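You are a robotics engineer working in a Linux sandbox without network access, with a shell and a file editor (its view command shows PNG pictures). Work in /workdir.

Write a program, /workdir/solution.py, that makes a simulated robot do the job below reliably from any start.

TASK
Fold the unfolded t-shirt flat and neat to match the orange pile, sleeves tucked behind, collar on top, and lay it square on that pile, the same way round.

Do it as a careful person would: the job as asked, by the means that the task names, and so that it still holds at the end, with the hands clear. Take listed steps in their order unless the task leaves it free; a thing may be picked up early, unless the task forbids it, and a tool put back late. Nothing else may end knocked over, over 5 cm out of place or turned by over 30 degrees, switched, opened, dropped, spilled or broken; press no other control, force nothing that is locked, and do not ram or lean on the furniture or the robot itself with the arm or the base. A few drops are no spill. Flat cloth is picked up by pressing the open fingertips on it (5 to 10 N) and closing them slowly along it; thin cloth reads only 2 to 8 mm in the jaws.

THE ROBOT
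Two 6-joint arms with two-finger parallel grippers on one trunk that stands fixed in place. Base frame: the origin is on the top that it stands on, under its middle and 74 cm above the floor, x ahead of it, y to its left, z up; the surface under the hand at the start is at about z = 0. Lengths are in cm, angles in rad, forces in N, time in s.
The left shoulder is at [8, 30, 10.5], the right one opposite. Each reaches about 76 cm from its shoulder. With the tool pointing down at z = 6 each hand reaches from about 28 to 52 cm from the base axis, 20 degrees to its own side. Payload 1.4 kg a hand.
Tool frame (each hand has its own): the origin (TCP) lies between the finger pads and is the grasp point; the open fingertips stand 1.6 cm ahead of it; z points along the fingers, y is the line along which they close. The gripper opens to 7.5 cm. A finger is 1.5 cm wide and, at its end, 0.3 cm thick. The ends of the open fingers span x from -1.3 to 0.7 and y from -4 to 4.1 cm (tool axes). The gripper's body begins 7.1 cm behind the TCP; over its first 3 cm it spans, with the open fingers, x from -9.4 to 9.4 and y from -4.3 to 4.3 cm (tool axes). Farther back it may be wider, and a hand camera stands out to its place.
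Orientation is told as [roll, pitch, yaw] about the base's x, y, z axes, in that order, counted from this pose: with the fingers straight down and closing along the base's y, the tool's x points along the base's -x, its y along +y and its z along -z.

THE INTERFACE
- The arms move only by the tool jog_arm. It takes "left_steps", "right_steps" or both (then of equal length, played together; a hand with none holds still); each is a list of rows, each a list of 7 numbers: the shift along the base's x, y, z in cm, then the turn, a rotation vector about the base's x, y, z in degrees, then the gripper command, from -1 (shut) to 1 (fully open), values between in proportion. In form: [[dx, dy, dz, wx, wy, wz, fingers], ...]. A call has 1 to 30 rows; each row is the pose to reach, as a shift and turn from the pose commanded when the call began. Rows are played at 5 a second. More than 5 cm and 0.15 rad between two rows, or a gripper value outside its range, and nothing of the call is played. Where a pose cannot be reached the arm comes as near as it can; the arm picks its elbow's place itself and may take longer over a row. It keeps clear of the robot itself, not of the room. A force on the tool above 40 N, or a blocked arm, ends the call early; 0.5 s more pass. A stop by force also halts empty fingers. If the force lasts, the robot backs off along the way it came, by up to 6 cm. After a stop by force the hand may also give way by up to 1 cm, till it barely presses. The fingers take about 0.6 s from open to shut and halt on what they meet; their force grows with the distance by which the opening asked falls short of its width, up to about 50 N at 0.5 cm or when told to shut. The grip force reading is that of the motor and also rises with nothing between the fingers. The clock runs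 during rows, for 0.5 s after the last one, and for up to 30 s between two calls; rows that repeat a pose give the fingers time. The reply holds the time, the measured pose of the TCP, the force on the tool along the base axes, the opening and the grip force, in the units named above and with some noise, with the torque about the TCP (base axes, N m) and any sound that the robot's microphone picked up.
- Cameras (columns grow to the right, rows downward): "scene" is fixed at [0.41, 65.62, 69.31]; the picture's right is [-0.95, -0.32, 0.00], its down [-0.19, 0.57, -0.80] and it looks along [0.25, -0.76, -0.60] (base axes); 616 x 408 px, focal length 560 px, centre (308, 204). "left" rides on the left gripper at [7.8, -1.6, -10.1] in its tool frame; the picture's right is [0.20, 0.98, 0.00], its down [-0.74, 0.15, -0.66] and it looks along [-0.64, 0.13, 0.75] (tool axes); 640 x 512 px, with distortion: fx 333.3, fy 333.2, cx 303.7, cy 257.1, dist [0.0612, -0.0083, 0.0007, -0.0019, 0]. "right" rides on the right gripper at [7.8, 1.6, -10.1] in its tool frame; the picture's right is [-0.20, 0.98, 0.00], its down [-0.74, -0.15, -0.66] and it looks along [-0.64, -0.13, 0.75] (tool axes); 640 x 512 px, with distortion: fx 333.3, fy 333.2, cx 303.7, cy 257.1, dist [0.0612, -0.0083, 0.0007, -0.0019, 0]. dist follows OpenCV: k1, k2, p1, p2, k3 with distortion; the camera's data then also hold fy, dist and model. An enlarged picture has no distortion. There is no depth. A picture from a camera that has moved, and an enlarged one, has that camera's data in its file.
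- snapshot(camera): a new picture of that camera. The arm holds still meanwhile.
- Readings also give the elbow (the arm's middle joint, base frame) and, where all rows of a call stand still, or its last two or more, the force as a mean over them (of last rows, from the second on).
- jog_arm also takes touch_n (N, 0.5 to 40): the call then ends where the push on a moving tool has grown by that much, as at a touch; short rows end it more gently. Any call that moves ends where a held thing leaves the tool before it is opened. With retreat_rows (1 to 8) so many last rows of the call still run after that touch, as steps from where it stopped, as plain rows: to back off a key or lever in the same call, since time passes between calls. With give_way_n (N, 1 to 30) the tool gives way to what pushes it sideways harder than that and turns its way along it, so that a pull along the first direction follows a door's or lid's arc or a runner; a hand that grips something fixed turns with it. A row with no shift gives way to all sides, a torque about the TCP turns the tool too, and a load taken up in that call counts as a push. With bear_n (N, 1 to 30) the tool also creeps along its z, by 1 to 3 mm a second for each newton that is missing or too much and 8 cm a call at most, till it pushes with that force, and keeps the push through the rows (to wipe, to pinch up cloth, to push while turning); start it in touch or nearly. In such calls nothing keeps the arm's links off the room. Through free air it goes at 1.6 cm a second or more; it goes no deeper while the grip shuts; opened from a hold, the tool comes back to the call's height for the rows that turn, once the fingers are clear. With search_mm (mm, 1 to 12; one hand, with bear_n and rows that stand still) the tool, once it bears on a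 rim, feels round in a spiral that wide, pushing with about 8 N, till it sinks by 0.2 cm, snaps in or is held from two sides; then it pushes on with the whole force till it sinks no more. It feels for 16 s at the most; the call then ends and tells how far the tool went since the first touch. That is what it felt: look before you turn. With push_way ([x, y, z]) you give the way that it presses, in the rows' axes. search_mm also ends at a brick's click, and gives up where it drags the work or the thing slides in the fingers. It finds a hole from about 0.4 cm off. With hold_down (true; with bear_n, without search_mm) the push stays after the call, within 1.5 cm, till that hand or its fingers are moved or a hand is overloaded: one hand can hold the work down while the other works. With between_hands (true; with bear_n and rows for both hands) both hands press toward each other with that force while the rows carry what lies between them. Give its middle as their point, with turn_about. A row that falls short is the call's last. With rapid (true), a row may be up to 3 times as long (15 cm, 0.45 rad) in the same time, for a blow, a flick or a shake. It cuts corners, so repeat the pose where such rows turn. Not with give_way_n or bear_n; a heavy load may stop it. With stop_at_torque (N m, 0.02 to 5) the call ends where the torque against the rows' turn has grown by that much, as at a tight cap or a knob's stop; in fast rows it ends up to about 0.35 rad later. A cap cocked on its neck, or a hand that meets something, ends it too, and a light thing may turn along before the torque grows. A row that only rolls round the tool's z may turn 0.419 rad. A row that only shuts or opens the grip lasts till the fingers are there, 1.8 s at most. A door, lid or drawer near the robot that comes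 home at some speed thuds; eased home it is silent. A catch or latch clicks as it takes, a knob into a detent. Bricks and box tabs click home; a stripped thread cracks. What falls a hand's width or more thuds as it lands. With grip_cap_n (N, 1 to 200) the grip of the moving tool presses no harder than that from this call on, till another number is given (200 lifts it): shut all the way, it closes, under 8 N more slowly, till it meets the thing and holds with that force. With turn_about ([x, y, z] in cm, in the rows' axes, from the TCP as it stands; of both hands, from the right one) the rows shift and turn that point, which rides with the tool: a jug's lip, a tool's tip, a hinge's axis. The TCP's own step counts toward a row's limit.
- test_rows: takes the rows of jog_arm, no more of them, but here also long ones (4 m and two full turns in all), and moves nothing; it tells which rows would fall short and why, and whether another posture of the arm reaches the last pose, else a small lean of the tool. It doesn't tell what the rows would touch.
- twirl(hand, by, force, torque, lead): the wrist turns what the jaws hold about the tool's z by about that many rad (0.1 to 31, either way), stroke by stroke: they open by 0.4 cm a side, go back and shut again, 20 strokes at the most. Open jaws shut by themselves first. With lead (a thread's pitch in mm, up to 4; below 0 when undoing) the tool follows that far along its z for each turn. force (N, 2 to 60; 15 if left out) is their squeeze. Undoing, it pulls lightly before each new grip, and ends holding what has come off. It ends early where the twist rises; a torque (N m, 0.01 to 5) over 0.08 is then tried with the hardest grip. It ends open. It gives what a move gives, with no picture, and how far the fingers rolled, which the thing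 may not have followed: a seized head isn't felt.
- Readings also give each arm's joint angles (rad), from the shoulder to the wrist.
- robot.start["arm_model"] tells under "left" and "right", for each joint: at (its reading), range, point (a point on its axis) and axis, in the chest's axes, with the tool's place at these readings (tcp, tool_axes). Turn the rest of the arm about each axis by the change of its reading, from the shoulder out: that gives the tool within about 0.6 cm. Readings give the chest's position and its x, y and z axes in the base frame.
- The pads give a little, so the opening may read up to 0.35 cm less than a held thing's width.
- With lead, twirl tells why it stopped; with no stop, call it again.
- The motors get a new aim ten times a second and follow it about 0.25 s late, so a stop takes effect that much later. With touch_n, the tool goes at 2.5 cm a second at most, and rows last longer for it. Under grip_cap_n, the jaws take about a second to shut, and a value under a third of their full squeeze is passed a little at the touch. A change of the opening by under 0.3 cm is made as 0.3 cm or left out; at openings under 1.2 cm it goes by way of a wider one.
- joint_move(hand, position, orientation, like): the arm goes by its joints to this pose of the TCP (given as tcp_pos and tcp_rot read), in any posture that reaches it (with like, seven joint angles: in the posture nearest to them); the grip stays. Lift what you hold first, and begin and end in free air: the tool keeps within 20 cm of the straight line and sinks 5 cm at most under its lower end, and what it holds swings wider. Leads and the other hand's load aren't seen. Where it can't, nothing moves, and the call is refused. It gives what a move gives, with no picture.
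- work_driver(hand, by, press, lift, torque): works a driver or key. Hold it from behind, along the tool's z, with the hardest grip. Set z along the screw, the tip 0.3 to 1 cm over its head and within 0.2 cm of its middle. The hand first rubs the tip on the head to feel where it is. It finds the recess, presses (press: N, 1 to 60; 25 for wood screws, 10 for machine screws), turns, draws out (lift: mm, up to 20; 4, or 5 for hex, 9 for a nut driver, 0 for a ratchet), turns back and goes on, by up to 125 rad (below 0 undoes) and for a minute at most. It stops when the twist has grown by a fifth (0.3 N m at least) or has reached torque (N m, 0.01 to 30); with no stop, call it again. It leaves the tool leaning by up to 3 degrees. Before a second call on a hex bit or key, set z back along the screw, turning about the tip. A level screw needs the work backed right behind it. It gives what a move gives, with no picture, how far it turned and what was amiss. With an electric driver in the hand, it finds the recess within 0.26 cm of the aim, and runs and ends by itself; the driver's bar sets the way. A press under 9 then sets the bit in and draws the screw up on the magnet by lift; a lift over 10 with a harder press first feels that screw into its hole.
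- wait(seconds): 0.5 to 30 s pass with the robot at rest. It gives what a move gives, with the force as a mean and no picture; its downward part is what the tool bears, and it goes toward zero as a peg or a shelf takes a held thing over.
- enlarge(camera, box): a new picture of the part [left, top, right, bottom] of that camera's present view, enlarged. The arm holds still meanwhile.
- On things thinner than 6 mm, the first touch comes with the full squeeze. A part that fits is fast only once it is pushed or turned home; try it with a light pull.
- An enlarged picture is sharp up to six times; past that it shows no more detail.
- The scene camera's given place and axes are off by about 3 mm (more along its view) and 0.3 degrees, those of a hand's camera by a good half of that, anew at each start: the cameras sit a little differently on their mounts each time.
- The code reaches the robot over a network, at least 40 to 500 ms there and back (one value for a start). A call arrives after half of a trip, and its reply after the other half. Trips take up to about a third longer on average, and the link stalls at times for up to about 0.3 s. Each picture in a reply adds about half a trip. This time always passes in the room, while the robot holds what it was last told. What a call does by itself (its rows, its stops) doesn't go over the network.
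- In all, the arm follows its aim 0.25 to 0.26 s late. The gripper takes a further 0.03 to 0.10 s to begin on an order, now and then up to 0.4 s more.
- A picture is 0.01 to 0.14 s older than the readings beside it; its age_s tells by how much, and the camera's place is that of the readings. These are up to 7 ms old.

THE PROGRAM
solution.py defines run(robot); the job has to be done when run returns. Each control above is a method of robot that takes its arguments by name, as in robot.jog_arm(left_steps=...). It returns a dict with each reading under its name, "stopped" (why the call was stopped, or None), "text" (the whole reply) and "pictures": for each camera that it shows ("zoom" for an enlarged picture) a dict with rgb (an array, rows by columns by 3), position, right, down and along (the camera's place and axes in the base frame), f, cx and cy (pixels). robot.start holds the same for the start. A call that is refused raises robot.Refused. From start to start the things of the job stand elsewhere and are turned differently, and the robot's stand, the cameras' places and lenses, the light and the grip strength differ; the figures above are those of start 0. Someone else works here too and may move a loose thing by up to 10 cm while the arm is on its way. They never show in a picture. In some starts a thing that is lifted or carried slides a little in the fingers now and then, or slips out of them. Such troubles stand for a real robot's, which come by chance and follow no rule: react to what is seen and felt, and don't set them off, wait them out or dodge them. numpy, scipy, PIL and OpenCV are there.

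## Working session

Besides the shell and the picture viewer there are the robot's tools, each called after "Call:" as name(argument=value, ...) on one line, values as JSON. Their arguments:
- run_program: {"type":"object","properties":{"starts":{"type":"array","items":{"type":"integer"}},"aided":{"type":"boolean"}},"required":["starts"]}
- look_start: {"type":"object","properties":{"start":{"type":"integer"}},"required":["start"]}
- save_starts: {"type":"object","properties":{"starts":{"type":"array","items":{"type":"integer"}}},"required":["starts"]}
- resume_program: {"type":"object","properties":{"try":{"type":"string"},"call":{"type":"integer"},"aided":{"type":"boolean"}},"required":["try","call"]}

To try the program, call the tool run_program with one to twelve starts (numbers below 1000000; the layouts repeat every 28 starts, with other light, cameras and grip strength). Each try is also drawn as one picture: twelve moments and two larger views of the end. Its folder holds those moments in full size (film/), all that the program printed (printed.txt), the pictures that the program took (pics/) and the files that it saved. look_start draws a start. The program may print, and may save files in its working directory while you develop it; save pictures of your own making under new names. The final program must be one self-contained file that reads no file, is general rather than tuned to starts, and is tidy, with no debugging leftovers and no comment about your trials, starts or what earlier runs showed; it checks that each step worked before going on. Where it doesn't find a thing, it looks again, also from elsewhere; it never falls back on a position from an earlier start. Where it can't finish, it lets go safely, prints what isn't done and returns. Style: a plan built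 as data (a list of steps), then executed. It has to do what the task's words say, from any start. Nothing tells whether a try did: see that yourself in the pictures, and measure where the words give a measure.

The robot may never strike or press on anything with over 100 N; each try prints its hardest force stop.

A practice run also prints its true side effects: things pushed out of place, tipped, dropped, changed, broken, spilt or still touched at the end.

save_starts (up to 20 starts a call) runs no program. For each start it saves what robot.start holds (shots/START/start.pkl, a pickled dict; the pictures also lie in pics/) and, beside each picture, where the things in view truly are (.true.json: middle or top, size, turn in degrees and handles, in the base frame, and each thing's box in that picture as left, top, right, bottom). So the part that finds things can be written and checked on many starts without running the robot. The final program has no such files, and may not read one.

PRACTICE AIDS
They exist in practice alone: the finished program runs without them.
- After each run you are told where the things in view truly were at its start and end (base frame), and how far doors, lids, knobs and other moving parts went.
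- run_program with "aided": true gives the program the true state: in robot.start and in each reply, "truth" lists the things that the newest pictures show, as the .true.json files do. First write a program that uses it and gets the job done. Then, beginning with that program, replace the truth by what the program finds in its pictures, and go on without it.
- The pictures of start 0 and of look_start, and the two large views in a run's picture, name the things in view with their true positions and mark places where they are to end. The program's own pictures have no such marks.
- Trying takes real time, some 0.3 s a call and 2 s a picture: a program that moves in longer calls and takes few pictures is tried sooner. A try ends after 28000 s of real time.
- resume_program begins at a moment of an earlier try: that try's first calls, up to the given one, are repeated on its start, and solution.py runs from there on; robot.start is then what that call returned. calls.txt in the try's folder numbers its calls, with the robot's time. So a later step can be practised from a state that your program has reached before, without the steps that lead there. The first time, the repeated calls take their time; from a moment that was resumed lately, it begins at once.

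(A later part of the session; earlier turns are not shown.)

View /tmp/m.png

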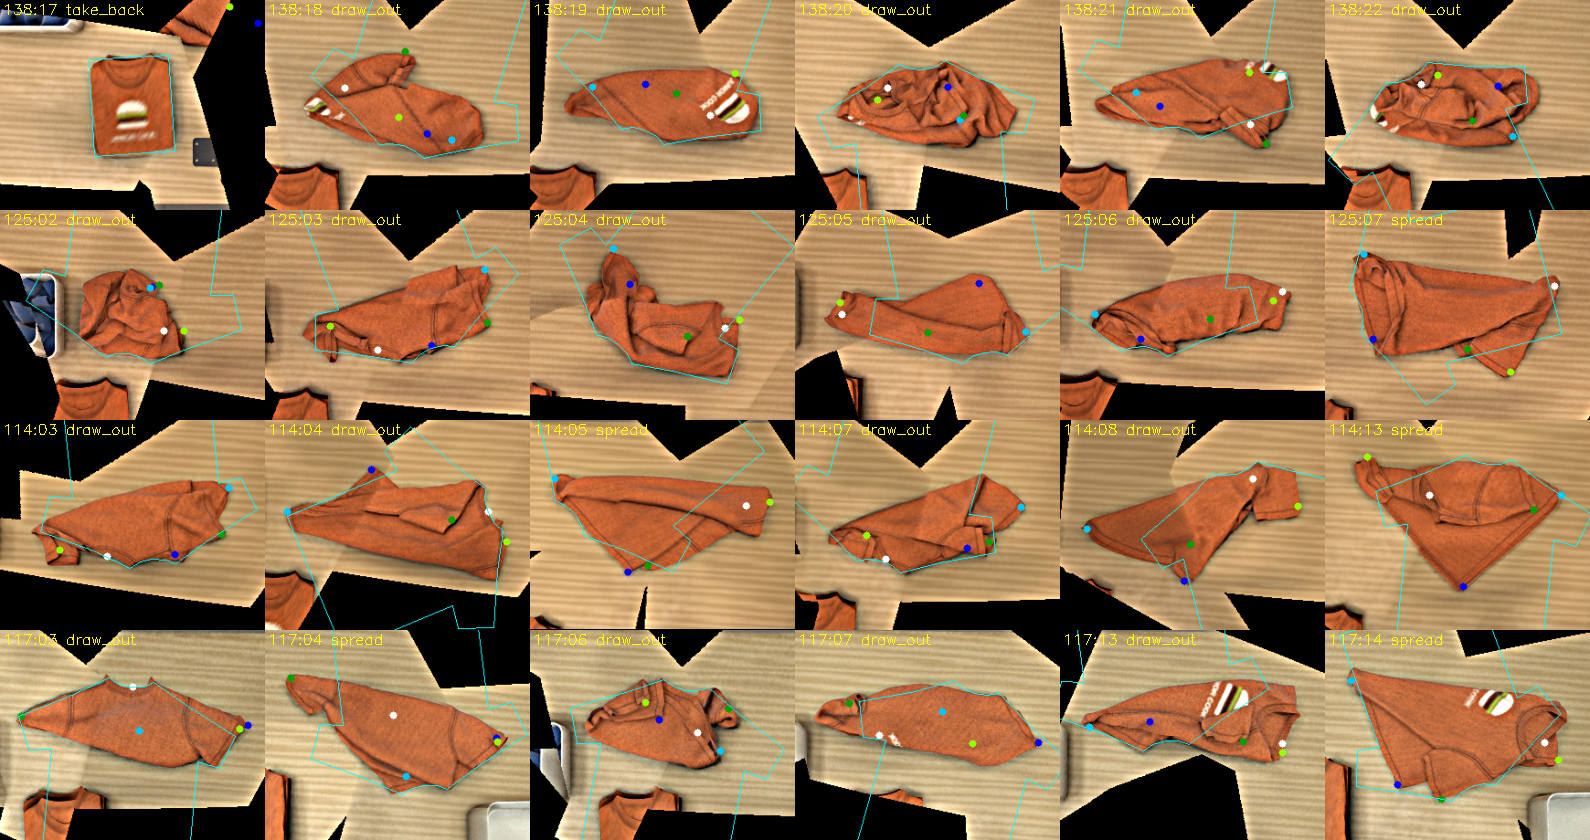

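```bash
cd /workdir && wc -l src/*.py && cat src/g_plan.py
```

```text
  140 src/a_kin.py
  269 src/b_arms.py
  250 src/c_view.py
  196 src/d_table.py
   97 src/e_shirt.py
  345 src/f_job.py
   53 src/g_plan.py
   90 src/x_dev.py
 1440 total


# ------------------------------------------------------------------------------------------------ the plan

Step = namedtuple("Step", "name action arguments back_to remedy", defaults=((), "draw it out", None))

PLAN = [
    Step("survey the table", Job.survey, back_to="survey the table"),
    Step("take the shirt out of the tub", Job.take_out, back_to="take the shirt out of the tub", remedy=Job.take_back),
    Step("draw it out", Job.draw_out, back_to="take the shirt out of the tub", remedy=Job.take_back),
    Step("spread it by its ends", Job.spread),
    Step("lay it flat, face down", Job.lay_flat),
    Step("fold the left side in", Job.fold_hem, (1,)),
    Step("fold the left sleeve in", Job.fold_sleeve, (1, False)),
    Step("fold the right side in", Job.fold_hem, (-1,)),
    Step("fold the right sleeve in", Job.fold_sleeve, (-1, True)),
    Step("check that the sides are straight", Job.check_strip),
    Step("fold it in half", Job.fold_in_half),
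    Step("find the pile", Job.find_pile, back_to="find the pile"),
    Step("check that it is neat", Job.check_pack),
    Step("lay it on the pile", Job.stack, remedy=Job.take_back),
    Step("pull it to the pile's edge", Job.square_up, remedy=Job.take_back),
    Step("check that it lies square on the pile", Job.check_stack, remedy=Job.take_back),
]
MOST_SETBACKS, LATEST = 25, 3600.0


def attempt(job, name, action, *arguments):
    """Does one action. If it fails, tells why and lets go of what the hands hold."""
    try:
        action(job, *arguments)
        return True
    except (Trouble, job.arms.robot.Refused, ValueError, IndexError) as trouble:
        print(f"{job.arms.last['time']:.0f} s, {name}: {trouble}")
        job.arms.release()
        return False


def run(robot):
    job, names = Job(robot), [step.name for step in PLAN]
    index = setbacks = 0
    while index < len(PLAN):
        step = PLAN[index]
        if attempt(job, step.name, step.action, *step.arguments):
            index += 1
            continue
        setbacks += 1
        if setbacks > MOST_SETBACKS or job.arms.last["time"] > LATEST:
            print("Not done:", "; ".join(names[index:]))
            return
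        if step.remedy:
            attempt(job, "take it back", step.remedy)
        index = names.index(step.back_to)
```

```bash
cd /workdir && sed -n 1,420p src/f_job.py
```

```text
# ------------------------------------------------------------------------------------------------ the job

WIDTH = 17.4                                # to which the sides are folded in; the last fold spreads them again
BIAS = 0.8                                  # how far to the left of the collar the middle of that width lies
CUFF, SKIRT = 15.0, 37.0                    # how far below the collar the sleeves and the sides are taken to fold them in
NAPE = 7.0                                  # about how far from the middle the collar end is taken
BITE = 4.2                                  # the opening for that: enough to catch the folded-in shoulders too
SHEAR = 1.0                                 # how far the lower half stays behind when the folded shirt is drawn leftward
CORNER = 57.0                               # the bearing along which the corner of the fold is pinched
PACK_HEIGHT = 2.5
PATIENCE = 2400.0                           # after that many seconds, a fold is no longer undone for small flaws


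def failed(**checks):
    return " and ".join(name for name, good in checks.items() if not good)


class Job:
    """The steps of the job. Each looks whether it has worked, and raises Trouble if not."""

    def __init__(self, robot):
        self.arms = Arms(robot)
        self.table = Table(self.arms)
        self.where = self.shirt = self.flat = self.pack = self.both = None
        self.held_at, self.trailed, self.grasps, self.missed = FOOT[LEFT][:2], False, 0, []

    def require(self, good, passable, trouble):
        if not (good or passable and self.arms.last["time"] > PATIENCE):
            raise Trouble(trouble)

    def look(self, z=0.6, near=None):
        """Finds the shirt where it was left, or anywhere on the table. If it is nowhere, it may be on the pile."""
        for guess in (self.where, Box((38, 20), 0, (60, 110)).cells()):
            with suppress(Trouble):
                self.shirt = Shirt(*self.table.find_shirt(guess, z), near)
                self.where = grown(self.shirt.mask, 2.0)
                return self.shirt
        self.held_at = self.table.pile.outside(self.arms.rng.uniform(-5, 5, 2))
        raise Trouble("the shirt is not in sight")

    def survey(self):
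        self.where = length(GRID - self.table.survey()) < 15

    def find_pile(self):
        self.table.find_pile()

    def take_out(self):
        """Takes the shirt from the tub, reaching a little deeper each time, unless it lies on the table already."""
        arms = self.arms
        cells = GRID[self.look(6.0).mask]
        if np.mean(sample(self.table.clearance, cells) > 3.5) > 0.2:
            return
        middle, z = cells.mean(0), max(5.0 - 1.2 * self.grasps, 2.5)
        self.grasps += 1
        with arms.heedless():
            arms.hover({LEFT: arms.grasp_plan(LEFT, at(middle, z), 90 + bearing(middle - FOOT[LEFT][:2]))[2]}, 6.5, 10.0)
            arms.open([LEFT], 0)
            arms.shift([LEFT], UP * 12)
        if not arms.holds(LEFT):
            raise Trouble("the grasp caught nothing")
        self.trail(40.0)

    def trail(self, lift=20.0):
        """Lifts the shirt with the left hand and lays it out in a line, lowest point first."""
        arms = self.arms
        line = self.table.place([(s, t) for s in range(0, 56, 5) for t in (-9, 9)],
                                [([RIGHT], (3, 0), 56), ([LEFT], (-3, 0), 58), ([LEFT], (53, 0), 56)], range(75, 106, 5))
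        start, bend, end = line.outside([(-5, 0), (15, 0), (54, 0)])
        foot, here = FOOT[LEFT][:2], arms.tip(LEFT)[:2]
        midway = (here + start) / 2 - foot
        up = [at(here, lift), at(foot + midway * max(1, 32 / length(midway)), (lift + DIAGONAL) / 2), at(start, DIAGONAL + 1)]
        down = [at(bend, DIAGONAL - 10), at(end, 2.5)]
        self.held_at, self.trailed = end, True
        arms.carry([{LEFT: arms.swung(LEFT, p)} for p in up], 20.0, hold=3, stiff=LOOSE)
        self.where = Box(line.outside((27, 0)), line.heading, (62, 26)).cells()
        arms.carry([{LEFT: arms.swung(LEFT, p)} for p in down], 18.0, stiff=LOOSE)
        arms.let_go([LEFT], gap=4.5)

    def ends(self):
        """The end of the trailed shirt that hung lowest, and the other one."""
        lowest = self.shirt.farthest(self.held_at)
        return lowest, self.shirt.farthest(lowest)

    def next_hold(self):
        """Where to take the shirt next. An open one comes to lie face down if taken by the sleeve that is then left."""
        shirt, edge = self.shirt, self.shirt.edge
        point = self.ends()[0]
        if shirt.is_open and not self.trailed:
            point = shirt.frame.outside(SLEEVE * [1, -1 if shirt.face_up else 1])
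        edge = edge[(sample(self.table.clearance, edge) > 3.5) & (length(edge - FOOT[LEFT][:2]) < 61)]
        for near in edge[np.argsort(length(edge - point))][::10]:
            place, close = shirt.tip(near)
            untried = all(length(place - missed) > 4 for missed in self.missed)
            if untried and self.arms.grasp_plan(LEFT, at(place, 1.2), close)[1] < 0.7:
                return place, close
        raise Trouble("no edge of the shirt lies clear on the table")

    def draw_out(self):
        """Hangs the shirt from its lowest point until it lies stretched from a sleeve to a corner of the hem."""
        self.look()
        for enough in (44.5, 44.5, 44.5, 43, 43):
            hold = self.next_hold()
            self.missed.append(hold[0])
            self.arms.pinch({LEFT: hold}, 4.0)
            self.missed.clear()
            self.trail()
            self.look()
            if length(np.subtract(*self.ends())) > enough:
                return
        raise Trouble("the shirt stays bunched")

    def lay(self, frame, width, drop):
        """Lifts the edge that both hands hold, stretches it, and lays the shirt out along the frame's heading."""
        arms = self.arms
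        (left, _), (right, _) = poses = [arms.pose(h) for h in HANDS]
        now, was = (left + right)[:2] / 2, bearing(left - right)
        turn = wrap(frame.heading + 90 - was, 180)

        def key(middle, z, done=1.0):
            across = unit(was + done * turn) * width / 2
            return {h: (at(middle + SIDE[h] * across, z), turned(R, UP, done * turn)) for h, (_, R) in zip(HANDS, poses)}

        start, stiff = frame.outside((drop, 0)), HINGED if width < 35 else LOOSE
        up = [key(now, 8, 0), key((2 * now + start) / 3, drop * 0.6, 0.5), key((now + 2 * start) / 3, drop + 6),
              key(start, drop + 2)]
        down = [key(start + t * (frame.middle - start), drop + 2 - (drop - 0.5) * t ** 1.2) for t in (0.25, 0.5, 0.75, 1)]
        arms.carry(up, 18.0, hold=3, stiff=stiff)
        arms.carry(down, 15.0, stiff=stiff)
        self.held_at, self.trailed = frame.outside((-100, 0)), False
        arms.let_go(HANDS, gap=4.0)
        arms.park(RIGHT)

    def stretch(self, ends, frame):
        """Takes the shirt by two of its ends and lays it out along the frame."""
        spots = {h: self.shirt.tip(p) for h, p in zip((RIGHT, LEFT), sorted(ends, key=lambda p: p[1]))}
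        if sample(self.table.clearance, np.array([place for place, _ in spots.values()])).min() < 3.5:
            raise Trouble("an end of the shirt does not lie clear on the table")
        self.arms.pinch(spots, 4.0)
        self.where = Box(frame.outside((13, 0)), frame.heading, (38, 58)).cells()
        self.lay(frame, length(spots[LEFT][0] - spots[RIGHT][0]), 30.0)
        return self.look()

    def spread(self):
        """Lays the shirt down by a sleeve and the far corner of the hem, which opens its top part."""
        frame = self.table.place([(0, -27), (0, 0), (0, 27), (15, -18), (15, 18), (29, -12), (29, 0), (29, 12)],
                                 [([RIGHT], (1, 24), 56), ([LEFT], (1, 24), 60), ([LEFT], (1, -24), 56),
                                  ([LEFT], (28, -8), 56), ([RIGHT], (28, 8), 56)], range(165, 196, 5))
        shirt = self.stretch(self.ends(), frame)
        held_by_sleeves = area(shirt.mask & Box(frame.outside((21, 0)), frame.heading, (2, 60)).cells()) > 2 * 29.5
        if held_by_sleeves and not shirt.is_open:
            sleeve, corner = (shirt.farthest(frame.outside(origin)) for origin in ((0, -100), (-100, 70)))
            shirt = self.stretch((sleeve, corner), frame)
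        if not shirt.is_open:
            self.held_at = frame.outside((-100, 60 if area(shirt.view.print & shirt.mask) > 4 else -60))
            raise Trouble("the shirt did not fall open")
        if shirt.face_up:
            raise Trouble("the shirt lies face up")

    def lay_flat(self):
        """Holds the shirt up by its shoulders and lays it face down, with the collar toward the robot."""
        frame = self.table.place(np.concatenate([part[0].reshape(-1, 2)[::3] for part in (NECK, SLEEVES, SIDES, HEM)]),
                                 [([RIGHT], (2, -NAPE), 58), ([LEFT], (2, NAPE), 58), ([LEFT], SHOULDER, 58),
                                  ([RIGHT], SHOULDER * [1, -1], 60), ([RIGHT], (LENGTH, -SHOULDER[1]), 70),
                                  ([RIGHT], (30, -NAPE), 67), ([LEFT], (SKIRT, 15), 58), (HANDS, (SKIRT, -15), 58)],
                                 range(-35, 16, 5))
        held = SHOULDER[0] + INSET
        for passes in range(4):
            places = {h: SHOULDER * [1, SIDE[h]] if passes else self.shirt.bare_shoulder(SIDE[h]) for h in HANDS}
            self.arms.pinch({h: (*self.shirt.grip(p, 0, 1.4), (frame.outside(p), frame.heading))
                             for h, p in places.items()}, 3.2)
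            width = max(length(self.arms.tip(LEFT) - self.arms.tip(RIGHT)), length(places[LEFT] - places[RIGHT]) - 0.7)
            middle = (held, (places[LEFT] + places[RIGHT])[1] / 2)
            self.where = grown(filled(frame.outside(PATTERN)), 2.0)
            self.lay(Box(frame.outside(middle), frame.heading, (0, 0)), width + 0.8, LENGTH - held)
            shirt = self.look(near=frame)
            if shirt.face_up or area(shirt.mask) < 950 or min(shirt.shoulders) < 0.4:
                raise Trouble("the shirt does not lie open and face down")
            self.flat = shirt.frame
            body = filled(shirt.frame.outside(PATTERN)) & (shirt.frame.inside(GRID)[..., 0] > 19)
            missing, sleeve = area(body & ~grown(shirt.mask, 2.0)), np.abs(shirt.span(CUFF - 2)).min()
            if shirt.is_flat and missing < 12 and sleeve > 17.3:
                return
        self.require(False, shirt.is_open and missing < 40, "the shirt does not lie flat")

    def flip(self, side, level, travel, ahead, rise, height):
        """Pinches a side's edge at a level of the shirt, turns it over like a page, and lets go of it farther in."""
        arms, frame = self.arms, self.shirt.frame
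        held = edge = max(side * self.shirt.span(level))
        while held > edge - 5 and sample(self.table.clearance, frame.outside([(level, side * (held - INSET))])) < 4.5:
            held -= 0.3
        start, end = frame.outside([(level, side * (held - INSET)), (level + ahead, side * (2 * edge - travel - held + INSET))])
        way = bearing(end - start)
        h = min(HANDS, key=lambda h: max(length(p - FOOT[h][:2]) for p in (start, end)) + 8 * (h == RIGHT))
        if h == RIGHT:
            arms.park(LEFT)
        arms.pinch({h: (start, way)}, 3.0)
        R, keys = arms.pose(h)[1], []
        for angle in np.linspace(0, np.pi, 7)[1:]:
            t = (1 - np.cos(angle)) / 2
            z = 0.5 + (height - 0.5) * t + rise * length(end - start) / 2 * np.sin(angle)
            keys.append({h: (at(start + t * (end - start), z), turned(R, at(unit(way + 90), 0), 40 * t))})
        arms.carry(keys, 10.0, hold=1)
        arms.open([h], 3.5)
        tip, R = arms.pose(h)
        arms.carry([{h: (tip + at(unit(way) * ahead, up), R)} for ahead, up in ((2, 2), (3, 8))])
        if h == RIGHT:
            arms.park(RIGHT)
        shirt = self.look(near=frame)
        shirt.frame = Box(shirt.frame.middle, self.flat.heading, (0, 0))
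        return max(side * shirt.span(level))

    def fold_hem(self, side):
        """Folds the lower part of one side onto the back. A flap of less than 6 cm would spring open again."""
        fold = WIDTH / 2 + side * BIAS
        for _ in range(2):
            edge = max(side * self.shirt.span(SKIRT))
            if self.flip(side, SKIRT, 2 * np.clip(edge - fold, 6.3, 8.0), 0.0, 0.8, 1.8) < fold + 3:
                return
        raise Trouble("the side does not stay folded in")

    def fold_sleeve(self, side, last):
        """Folds a sleeve onto the back, allowing for what is crumpled of it; the last one to the shirt's width."""
        far, edge = np.sort(side * self.shirt.span(CUFF))
        fold = WIDTH / 2 + side * BIAS
        fold += last * np.clip(far + WIDTH - fold, -1, 1)
        lies_free = sample(self.table.clearance, self.shirt.frame.outside([(CUFF, side * edge)]))[0] > 3
        travel = 2 * (edge - fold) + 0.5 + 0.8 * np.clip(22 - edge, 0, 4) * lies_free
        if self.flip(side, CUFF, travel, -1.8, 0.6, 2.0 + 0.8 * last) > fold + 3:
            raise Trouble("the sleeve did not stay folded in")

    def check_strip(self):
        spans = np.array([self.shirt.span(level) for level in range(7, 38, 3)])
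        widths, bend = spans[:, 1] - spans[:, 0], np.abs(spans.mean(1) - spans.mean()).max()
        self.require(widths.max() < WIDTH + 3 and widths[:6].mean() > WIDTH - 1.7 and bend < 2.0,
                     widths.max() < WIDTH + 5, "the folded sides are not straight")

    def hem_ahead(self, strip):
        """How far along the strip its hem lies, as the hands see it while they hold the collar above it."""
        steps, ends, slants = np.arange(26, 48, CELL), [], []
        lines = strip.outside(np.stack(np.broadcast_arrays(steps, np.arange(-7, 7.5)[:, None]), -1))
        for p in map(self.table.snapshot, HANDS):
            orange, wood, clear = (sample(m, lines) > 0.5 for m in p.from_above(p.orange, p.wood, p.clear, z=0.8))
            for line, edge in zip(lines, (orange & clear)[:, :-8] & ~orange[:, 1:-7] & (wood & clear)[:, 8:]):
                if edge.any():
                    ends.append(steps[np.flatnonzero(edge)[-1]])
                    slants.append(length(line[np.flatnonzero(edge)[-1]] - p.eye[:2]) / p.eye[2])
        return float(np.median(np.array(ends)[np.argsort(slants)[:15]])) if len(ends) > 2 else None

    def fold_in_half(self):
        """Carries the collar end over to the hem with both hands. Lifting it draws the hem nearer."""
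        arms, shirt = self.arms, self.shirt
        box = Box.around(shirt.mask, shirt.frame.heading)
        strip = shirt.frame = Box(box.outside((box.inside(shirt.frame.middle)[0], 0)), box.heading, (0, 0))
        right, left = shirt.span(6.0)
        across = {h: (left + right) / 2 + SIDE[h] * max((left - right) / 2 - 1.5, 6.8) for h in HANDS}
        held = np.mean([shirt.span(t, 1)[0] for t in across.values()]) + BITE / 2
        arms.pinch({h: (strip.outside((held, across[h])), strip.heading) for h in HANDS}, BITE)
        was = {h: arms.pose(h)[1] for h in HANDS}

        def key(ahead, z, aside=-SHEAR):
            return {h: (at(strip.outside((ahead, across[h] + 0.3 * SIDE[h] + aside)), z), was[h]) for h in HANDS}

        arms.carry([key(held + s, z, 0.0) for s, z in ((0, 3), (2, 12), (5, 20), (16, 17))], 10.0, 2, HINGED)
        end = (self.hem_ahead(strip) or shirt.span(0, 1)[1] - 5.5) - held + 2.8
        arms.carry([key(end - 10, 13), key(end - 2.5, 7), key(end, 2.5)], 8.0, hold=1, stiff=HINGED)
        arms.open(HANDS, 3.0)
        arms.carry([key(end + 4.5, 3), key(end + 4, 12)], 10.0, stiff=HINGED)
        arms.park(RIGHT)
        self.pack = Box(strip.outside((end + held - 7, 0)), strip.heading, (22, WIDTH))

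    def check_pack(self):
        view, mask = self.table.find_stack(self.pack, PACK_HEIGHT, self.table.pile.cells(3.0))
        self.pack, self.where = Pack(view, mask, self.pack.heading), grown(mask, 2.0)
        pack, larger = self.pack, self.pack.size - self.table.pile.size
        flaws = failed(size=(larger > (-2.2, -1.2)).all() and larger.max() < 2.3, shape=pack.fill > 0.86 and pack.jut < 2.0,
                       print=abs(pack.emblem[1]) < 2.0 and pack.collar_end > 10.0)
        self.require(not flaws, pack.jut < 3.0, f"the folded shirt is wrong in its {flaws}")

    def stack(self):
        """Draws the folded shirt onto the pile by a corner of its fold, which leads the way."""
        arms, pack, pile = self.arms, self.pack, self.table.pile
        corner, turn = (pack.size / 2 - 2.3) * [-1, 1], wrap(pile.heading + 3 - pack.heading)
        start, goal = pack.outside(corner), pile.outside((1.2 - pile.size[0] / 2, corner[1]))
        self.held_at = start
        arms.pinch({LEFT: (start, pack.heading + CORNER, (goal, pile.heading + CORNER))}, 4.5, 0.5)
        R, bend, keys = arms.pose(LEFT)[1], pile.outside((15.0, -8.5)), []
        for t in np.linspace(0, 1, 12)[1:]:
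            point = (1 - t) ** 3 * start + 3 * t * (1 - t) * bend + t ** 3 * goal
            off_pile = length(np.maximum(np.abs(pile.inside(point)) - pile.size / 2, 0))
            z = min(np.interp(off_pile, [1, 11], [10, 3]), 6 + 0.45 * length(goal - point))
            keys.append({LEFT: (at(point, z), turned(R, UP, turn * min(1, 2 * t)))})
        try:
            arms.carry(keys, 9.0, hold=1)
        finally:
            self.held_at = arms.tip(LEFT)[:2]
        arms.spread_out([LEFT], 5.2)

    def look_at_stack(self):
        """The outline of the pile with the shirt on it, and how much of the pile shows behind the shirt's fold."""
        pile = self.table.pile
        self.both = Pack(*self.table.find_stack(pile, PILE_HEIGHT + 1.3), pile.heading)
        self.held_at = self.both.middle
        return self.both.fold_end - self.pack.fold_end

    def square_up(self):
        """Pulls the shirt back by its fold if it has stopped short of the pile's edge."""
        arms, pile = self.arms, self.table.pile
        for pulls_left in (2, 1, 0):
            bare = self.look_at_stack()
            if not (1.5 < bare < 6.0 and pulls_left):
                return
            for aside in (0, 2, 4, 6):
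                start = self.both.outside((bare + 2.3 - self.both.size[0] / 2, aside))
                goal = start - (bare + 0.3) * unit(pile.heading)
                if arms.grasp_plan(LEFT, at(goal, PILE_HEIGHT + 1.7), pile.heading)[1] < 0.7:
                    break
            arms.pinch({LEFT: (start, pile.heading)}, 4.0, PILE_HEIGHT + 0.5)
            R = arms.pose(LEFT)[1]
            arms.carry([{LEFT: (at(p, z), R)} for p, z in ((start, 7.0), (goal, 6.5))], 5.0, hold=1)
            arms.spread_out([LEFT], 4.6)

    def check_stack(self):
        """Measures how far the shirt overhangs the pile, and how much of the pile it leaves bare."""
        both, pack, pile = self.both, self.pack, self.table.pile
        edge = pile.inside(both.edge)
        back, right, front, left = np.r_[-edge.min(0), edge.max(0)] - np.tile(pile.size / 2, 2)
        bare = max(both.fold_end - pack.fold_end, both.size[1] - pack.size[1])
        flaws = failed(size=(both.size - pile.size < (3.4, 2.6)).all(), shape=both.fill > 0.89 and both.jut < 2.0,
                       collar=(both if front > 0.8 else pack).collar_end > 10.8, print=abs(both.emblem[1]) < 2.0,
                       place=max(back, right, left, bare) < 2.1 and front < 3.0)
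        self.require(not flaws, True, f"the shirt on the pile is wrong in its {flaws}")
        print(f"The shirt lies on the pile of {pile.size[0]:.1f} by {pile.size[1]:.1f} cm; together they measure "
              f"{both.size[0]:.1f} by {both.size[1]:.1f} cm, and {max(bare, 0):.1f} cm of the pile show at most.")
        if flaws:
            print(f"Not done: the shirt on the pile is still wrong in its {flaws}")

    def take_back(self):
        """Takes the shirt off the pile again, if that is where it was left."""
        pile = self.table.pile
        if (np.abs(pile.inside(self.held_at)) < pile.size / 2 + 4).all():
            self.arms.pinch({LEFT: (self.held_at, 90 + bearing(self.held_at - FOOT[LEFT][:2]))}, 4.5, PILE_HEIGHT + 0.5)
            self.trail(45.0)
            self.table.find_pile()
```

```bash
cd /workdir && cat src/e_shirt.py src/d_table.py
```

```text
# ------------------------------------------------------------------------------------------------ the shirt

# Half of the flat shirt's outline, along it from the collar and across it: neck, shoulder, sleeve, armpit and hem.
HALF = np.array([(1.5, 0), (1.1, 2.8), (0, 5.0), (4.5, 12.7), (10.0, 23.8), (17.3, 21.0), (16.5, 16.0), (42.5, 16.0),
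                 (42.5, 0)])
PATTERN = np.r_[HALF, HALF[::-1] * [1, -1]]
LENGTH = 42.5
DIAGONAL = 51.0                             # from a corner of the hem to the tip of the far sleeve
SHOULDER = np.array([5.4, 14.5])            # where a hand holds the top edge
SLEEVE = np.array([12.0, 23.0])             # where a hand holds the cuff
PRINT = np.array([15.0, 0.0])
INSET = 1.2                                 # how far inside an edge it is pinched


def edge_points(first, last):
    """Points along the pattern's outline between two of its corners, on both sides, and their inward normals."""
    points, normals = [], []
    for a, b in zip(HALF[first:last], HALF[first + 1:last + 1]):
        n = int(length(b - a)) + 1
        points += [a + (b - a) * (i + 0.5) / n for i in range(n)]
        normals += [unit(bearing(b - a) - 90)] * n
    return tuple(np.array([v, np.array(v) * [1, -1]]) for v in (points, normals))


NECK, SHOULDERS, SLEEVES, SIDES, HEM = (edge_points(*ends) for ends in ((0, 2), (2, 3), (3, 6), (6, 7), (7, 8)))


class Shirt:
    """The shirt's silhouette, and the place where the pattern of the flat shirt fits it best, if told `near` a frame."""

    def __init__(self, view, mask, near=None):
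        self.view, self.mask, self.edge = view, mask, outline(mask)
        self.inset = blur(depth(mask) - depth(~mask), 0.2)
        inward = self.inward(self.edge[::4])
        poses = np.concatenate([np.c_[self.edge[::4], inward + turn] for turn in range(-40, 41, 8)])
        poses[:, :2] -= HALF[0, 0] * unit(poses[:, 2]).T
        if near:
            strays = length(poses[:, :2] - near.middle) / 12 + np.abs(wrap(poses[:, 2] - near.heading)) / 30
            poses = poses[np.argsort(strays)[:80]]
        rng = np.random.default_rng(0)
        for keep, spread in ((30, 0.8), (10, 0.5), (5, 0.3), (3, 0.15)):
            poses = poses[np.argsort(-self.likeness(poses))[:keep]]
            poses = np.r_[poses, poses.repeat(60, 0) + rng.standard_normal((60 * keep, 3)) * [1, 1, 4] * spread]
        best = poses[np.argmax(self.likeness(poses))]
        self.frame = Box(best[:2], wrap(best[2]), (0, 0))
        self.neck, self.shoulders, self.sleeves, self.sides, self.hem = (
            self.matches(part, best[None], 1.0)[0] for part in (NECK, SHOULDERS, SLEEVES, SIDES, HEM))
        self.face_up = area(view.print & mask & (length(GRID - self.frame.outside(PRINT)) < 9)) > 4
        signs = np.array([min(self.neck), min(self.shoulders), max(self.sleeves)])
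        self.is_flat = area(mask) > 1280 and max(self.neck) > 0.8 and min(self.shoulders) > 0.4
        self.is_open = self.is_flat or (area(mask) > 600 and signs.min() > 0.4 and signs.sum() > 1.9)

    def inward(self, points):
        slope = [sample(self.inset, points + d) - sample(self.inset, points - d) for d in 1.5 * np.eye(2)]
        return np.degrees(np.arctan2(slope[1], slope[0]))

    def matches(self, part, poses, slack):
        """How well a part of the pattern's outline lies on the silhouette's, for each pose and either side."""
        c, s = unit(poses[:, 2])
        turn = np.array([[c, s], [-s, c]]).transpose(2, 0, 1)[:, None]
        on, within = (sample(self.inset, poses[:, None, None, :2] + p @ turn) for p in (part[0], part[0] + 1.5 * part[1]))
        return (np.exp(-0.5 * (on / slack) ** 2) * np.clip(within - on, 0, 1)).mean(2)

    def likeness(self, poses):
        weights = ((NECK, 1.5, 0.5), (SHOULDERS, 1.0, 0.7), (SLEEVES, 1.0, 1.0), (SIDES, 1.0, 1.0))
        return sum(weight * self.matches(part, poses, slack).mean(1) for part, weight, slack in weights)

    def grip(self, place, inward, inset=INSET):
        """Where, and closing which way, to pinch the edge that lies near a place of the pattern."""
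        line = self.frame.outside(place + np.arange(-4, 4, 0.2)[:, None] * unit(inward))
        return line[np.argmin(np.abs(sample(self.inset, line) - inset))], self.frame.heading + inward

    def bare_shoulder(self, side):
        """The place of the pattern at which to hold a shoulder, clear of a sleeve that is turned over onto it."""
        along, across = self.frame.inside(self.edge).T
        across = np.clip(max(side * across[along < 18]) - 8.5, 11.5, SHOULDER[1])
        return np.array([np.interp(across, HALF[2:5, 1], HALF[2:5, 0]), side * across])

    def tip(self, point, inset=1.5):
        """Where, and closing which way, to pinch a tip of the silhouette."""
        cells = GRID[self.mask]
        inward = bearing(cells[length(cells - point) < 4.0].mean(0) - point)
        return point + inset * unit(inward), inward

    def farthest(self, origin):
        return self.edge[np.argmax(length(self.edge - origin))]

    def span(self, level, axis=0):
        """Where the silhouette begins and ends on a line across the shirt or, with axis 1, along it."""
        steps = np.arange(-30, 55, 0.1)
        lines = np.stack(np.broadcast_arrays(level + np.array([[-1.0], [0.0], [1.0]]), steps)[::1 - 2 * axis], -1)
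        inside = sample(self.inset, self.frame.outside(lines)).mean(0) > 0
        if not inside.any():
            raise Trouble("the shirt does not have its shape")
        return steps[inside][[0, -1]]


# ------------------------------------------------------------------------------------------------ the table

PILE_HEIGHT = 4.2
# For each picture of the survey: the hand, the middle and size of what it looks at, and the side that its camera is on.
SURVEY = [(LEFT, (52, 55), (30, 56), None), (LEFT, (22, 62), (34, 44), None), (RIGHT, (50, 0), (30, 50), 0),
          (RIGHT, (50, 5), (30, 36), 1), (RIGHT, (50, 0), (30, 36), -1), (RIGHT, (46, -2), None, 0),
          (RIGHT, (22, -14), (28, 50), None), (LEFT, (22, 48), (32, 40), None), (LEFT, (26, 12), (30, 50), None),
          (LEFT, (50, 10), (30, 50), 0), (LEFT, (48, 5), (30, 36), 1), (LEFT, (48, 15), (30, 36), -1),
          (LEFT, (46, 12), None, 0), (LEFT, (46, 12), None, 1), (LEFT, (46, 12), None, -1)]


def filled(polygon):
    """The cells inside a polygon."""
    corners = np.int32(np.round((polygon - MAP_LO)[:, ::-1] / CELL * 16))
    return cv2.fillPoly(np.zeros(MAP_SHAPE, np.uint8), [corners], 1, shift=4) > 0


def outline(mask):
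    contours = cv2.findContours(mask.astype(np.uint8), cv2.RETR_EXTERNAL, cv2.CHAIN_APPROX_NONE)[0]
    return MAP_LO + CELL * max(contours, key=len)[:, 0, ::-1]


def area(mask):
    return np.count_nonzero(mask) * CELL ** 2


def see_through(pictures, z):
    """The cells of the level z through which some picture shows bare table."""
    clear = np.zeros(MAP_SHAPE, bool)
    for p in pictures:
        wood = p.from_above(p.wood, z=z)[0] > 0.9
        clear |= grown(grown(wood, -0.6), 0.6) & (length(GRID - p.eye[:2]) < 2 * (p.eye[2] - z))
    return grown(grown(grown(clear, 1.0), -4.5), 3.5)


class Box:
    """A rectangle on the table: its middle, the bearing of its length, and its length and width."""

    def __init__(self, middle, heading, size):
        self.middle, self.heading, self.size = np.asarray(middle, float), heading, np.asarray(size, float)

    @classmethod
    def around(cls, mask, toward):
        """The box whose sides fit the mask's outline best, headed as nearly as may be to the bearing `toward`."""
        edge = outline(mask)

        def sides(heading):
            points = spun(edge, -heading)
            lo, hi = np.percentile(points, [6, 94], axis=0)
            return np.minimum(np.minimum(np.abs(points - lo), np.abs(points - hi)).min(1), 1.0).mean(), heading, lo, hi

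        _, heading, lo, hi = min((sides(toward + turn) for turn in np.arange(-45, 45, 0.5)), key=lambda s: s[0])
        return cls(spun((lo + hi) / 2, heading), heading, hi - lo)

    def outside(self, points):
        """Places given along and across the box, in the base frame."""
        return self.middle + spun(points, self.heading)

    def inside(self, points):
        return spun(points - self.middle, -self.heading)

    def corners(self):
        return self.outside(np.array([(1, 1), (1, -1), (-1, -1), (-1, 1)]) * self.size / 2)

    def cells(self, margin=0.0):
        return filled(Box(self.middle, self.heading, self.size + 2 * margin).corners())


class Pack(Box):
    """The box around a folded shirt or a stack of them, how well they fill it, and where the print on top lies in it."""

    def __init__(self, view, mask, toward):
        box = Box.around(mask, toward)
        super().__init__(box.middle, box.heading, box.size)
        if area(view.print & mask) < 12:
            raise Trouble("the print does not show on top")
        self.edge, self.emblem = outline(mask), self.inside(GRID[view.print & mask]).mean(0)
        self.fill = area(mask & self.cells()) / self.size.prod()
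        self.jut = (np.abs(self.inside(self.edge)) - self.size / 2).max()
        self.fold_end, self.collar_end = self.size[0] / 2 + self.emblem[0] * np.array([1, -1])


class View:
    """The level plane at height z, put together from pictures; each place mostly from the one that sees it steepest."""

    def __init__(self, pictures, z=0.5):
        total, weight = 0.0, np.full(MAP_SHAPE, 1e-12)
        for p in pictures:
            colours, clear = p.from_above(np.dstack([p.data["rgb"], p.orange]), p.clear, z=z)
            w = np.minimum(depth(clear > 0.9), 3.0) * np.exp(-4 * (length(GRID - p.eye[:2]) / (p.eye[2] - z)) ** 2)
            total, weight = total + colours * w[..., None], weight + w
        self.rgb, self.seen = total[..., :3] / weight[..., None], weight > 0.015
        self.orange = (total[..., 3] / weight > 0.5) & self.seen
        self.cloth = grown(grown(binary_fill_holes(self.orange), -0.5), 0.5)
        self.print = self.cloth & ~self.orange & self.seen & (self.rgb[..., 1] > 0.7 * self.rgb[..., 0])


class Table:
    """Looks at the table with the hands' cameras, and keeps track of where it is bare and where the pile lies."""

    def __init__(self, arms):
        self.arms, self.grain, self.pile = arms, None, None
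        self.clearance = None                # how far each place lies from the things on the table

    def snapshot(self, h):
        arms = self.arms
        picture = Picture(arms.robot.snapshot(camera=h)["pictures"][h], arms.arm[h], arms.joints(h))
        if self.grain:
            self.grain.align(picture)
        picture.hide(np.r_[arms.balls(OTHER[h]), arms.balls(h)[:4]], np.r_[RADII, RADII[:4]])
        return picture

    def picture_from(self, h, q):
        self.arms.gap[h] = LOOKING_GAP
        self.arms.reach(h, q, hold=2)
        return self.snapshot(h)

    def survey(self):
        """Calibrates the arms, maps the bare table, and finds the pile. Returns where the shirt lies."""
        arms, pictures, scenes = self.arms, [], []
        self.grain = None
        for i, (h, middle, size, side) in enumerate(SURVEY):
            if size:
                q = view_posture(arms, h, GRID[Box(middle, 0, size).cells()], side)
            else:
                q = arms.solve(h, at(middle, 17), axes(90 + 80 * side + bearing(middle - FOOT[h][:2])))[0]
            pictures.append(self.picture_from(h, q))
            if h == RIGHT and SURVEY[i + 1][0] == LEFT:
                arms.park(RIGHT)
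            if i % 6 == 1 or i == len(SURVEY) - 1:
                scenes.append(Picture(arms.robot.snapshot(camera="scene")["pictures"]["scene"]))
        self.grain = calibrate([arms.arm[h] for h in HANDS], scenes, pictures)
        view = View(pictures, PILE_HEIGHT)
        found = sorted(blobs(view.cloth, 80)[:2], key=lambda b: area(b & view.print))
        if len(found) < 2:
            raise Trouble("the shirt and the pile are not both in sight")
        self.pile = Box.around(found[1], bearing(GRID[found[1]].mean(0) - GRID[found[1] & view.print].mean(0)))
        self.map_room(*(see_through(scenes + pictures, z) for z in (0.0, TUB_HEIGHT - 0.5)))
        return GRID[found[0]].mean(0)

    def map_room(self, bare, open_above):
        """Keeps where the table is bare, and where nothing stands as high as a tub."""
        self.arms.walls = (np.percentile(GRID[bare][:, 0], 99.5) - 1, np.percentile(GRID[bare][:, 1], 0.5) - 2)
        open_above = open_above | self.pile.cells(2.5) | (GRID[..., 0] > self.arms.walls[0] - 12)
        self.clearance, from_tubs = depth(bare & open_above) - depth(~(bare & open_above)), depth(open_above)
        self.arms.room = lambda points: np.min(
            [np.hypot(np.maximum(sample(apart, points[..., :2]), 0), np.maximum(points[..., 2] - height, 0))
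             for apart, height in ((self.clearance, PILE_HEIGHT - 1), (from_tubs, TUB_HEIGHT + 0.5))], 0)

    def find(self, guess, z, apart_from=None):
        """Takes pictures until the cloth that lies near the cells `guess` is wholly in them.

        Returns their view of the level z, the cloth's silhouette in it, and the pictures."""
        pictures, wanted = [], guess
        for _ in range(6):
            pictures.append(self.picture_from(LEFT, view_posture(self.arms, LEFT, GRID[wanted])))
            view = View(pictures, z)
            found = blobs(view.cloth if apart_from is None else view.cloth & ~apart_from, 80)
            found = [b for b in found if area(b & grown(guess, 4.0 * len(pictures))) > 40]
            wanted = (grown(found[0], 1.0) if found else grown(guess, 4.0 * len(pictures))) & ~view.seen
            if found and area(wanted) < 0.5:
                return view, found[0], pictures
            wanted = grown(wanted, 3.0) | (guess & ~view.seen) if wanted.any() else guess
        raise Trouble("the cloth that was looked for is not in sight")

    def find_shirt(self, guess, z=0.6):
        return self.find(guess, z, self.pile.cells(3.0))[:2]

    def find_stack(self, guess, height, apart_from=None):
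        """A view of the top of a flat-sided stack, and the place that the stack takes."""
        view, top, pictures = self.find(guess.cells(5.0), height, apart_from)
        foot = View(pictures, 0.0)
        return view, blobs(top & (foot.cloth | ~foot.seen), 0)[0]

    def find_pile(self):
        view, mask = self.find_stack(self.pile, PILE_HEIGHT)
        if area(view.print & mask) < 5:
            raise Trouble("the pile's print does not show")
        box = Box.around(mask, bearing(GRID[mask].mean(0) - GRID[view.print & mask].mean(0)))
        self.pile = Box(box.outside((0, -0.3)), box.heading + 1, box.size)

    def place(self, footprint, reaches, headings):
        """The frame in which a footprint lies clearest of things, with each (hands, point, distance) in free reach."""
        origins = GRID[100:390:5, 250:650:5].reshape(-1, 1, 2)
        options = []
        for heading in headings:
            clearance = sample(self.clearance, origins + spun(footprint, heading))
            cost = np.maximum(0, 4 - clearance.min(1)) ** 2 + 0.001 * (heading - np.mean(headings)) ** 2
            for hands, point, most in reaches:
                spot = origins[:, 0] + spun(point, heading)
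                far = np.min([length(spot - FOOT[h][:2]) for h in hands], 0)
                cost += (np.maximum(0, [far + 3 - most, 21 - far, 6 - sample(self.clearance, spot)]) ** 2).sum(0)
            options.append((cost.min(), Box(origins[np.argmin(cost), 0], heading, (0, 0))))
        return min(options, key=lambda o: o[0])[1]
```

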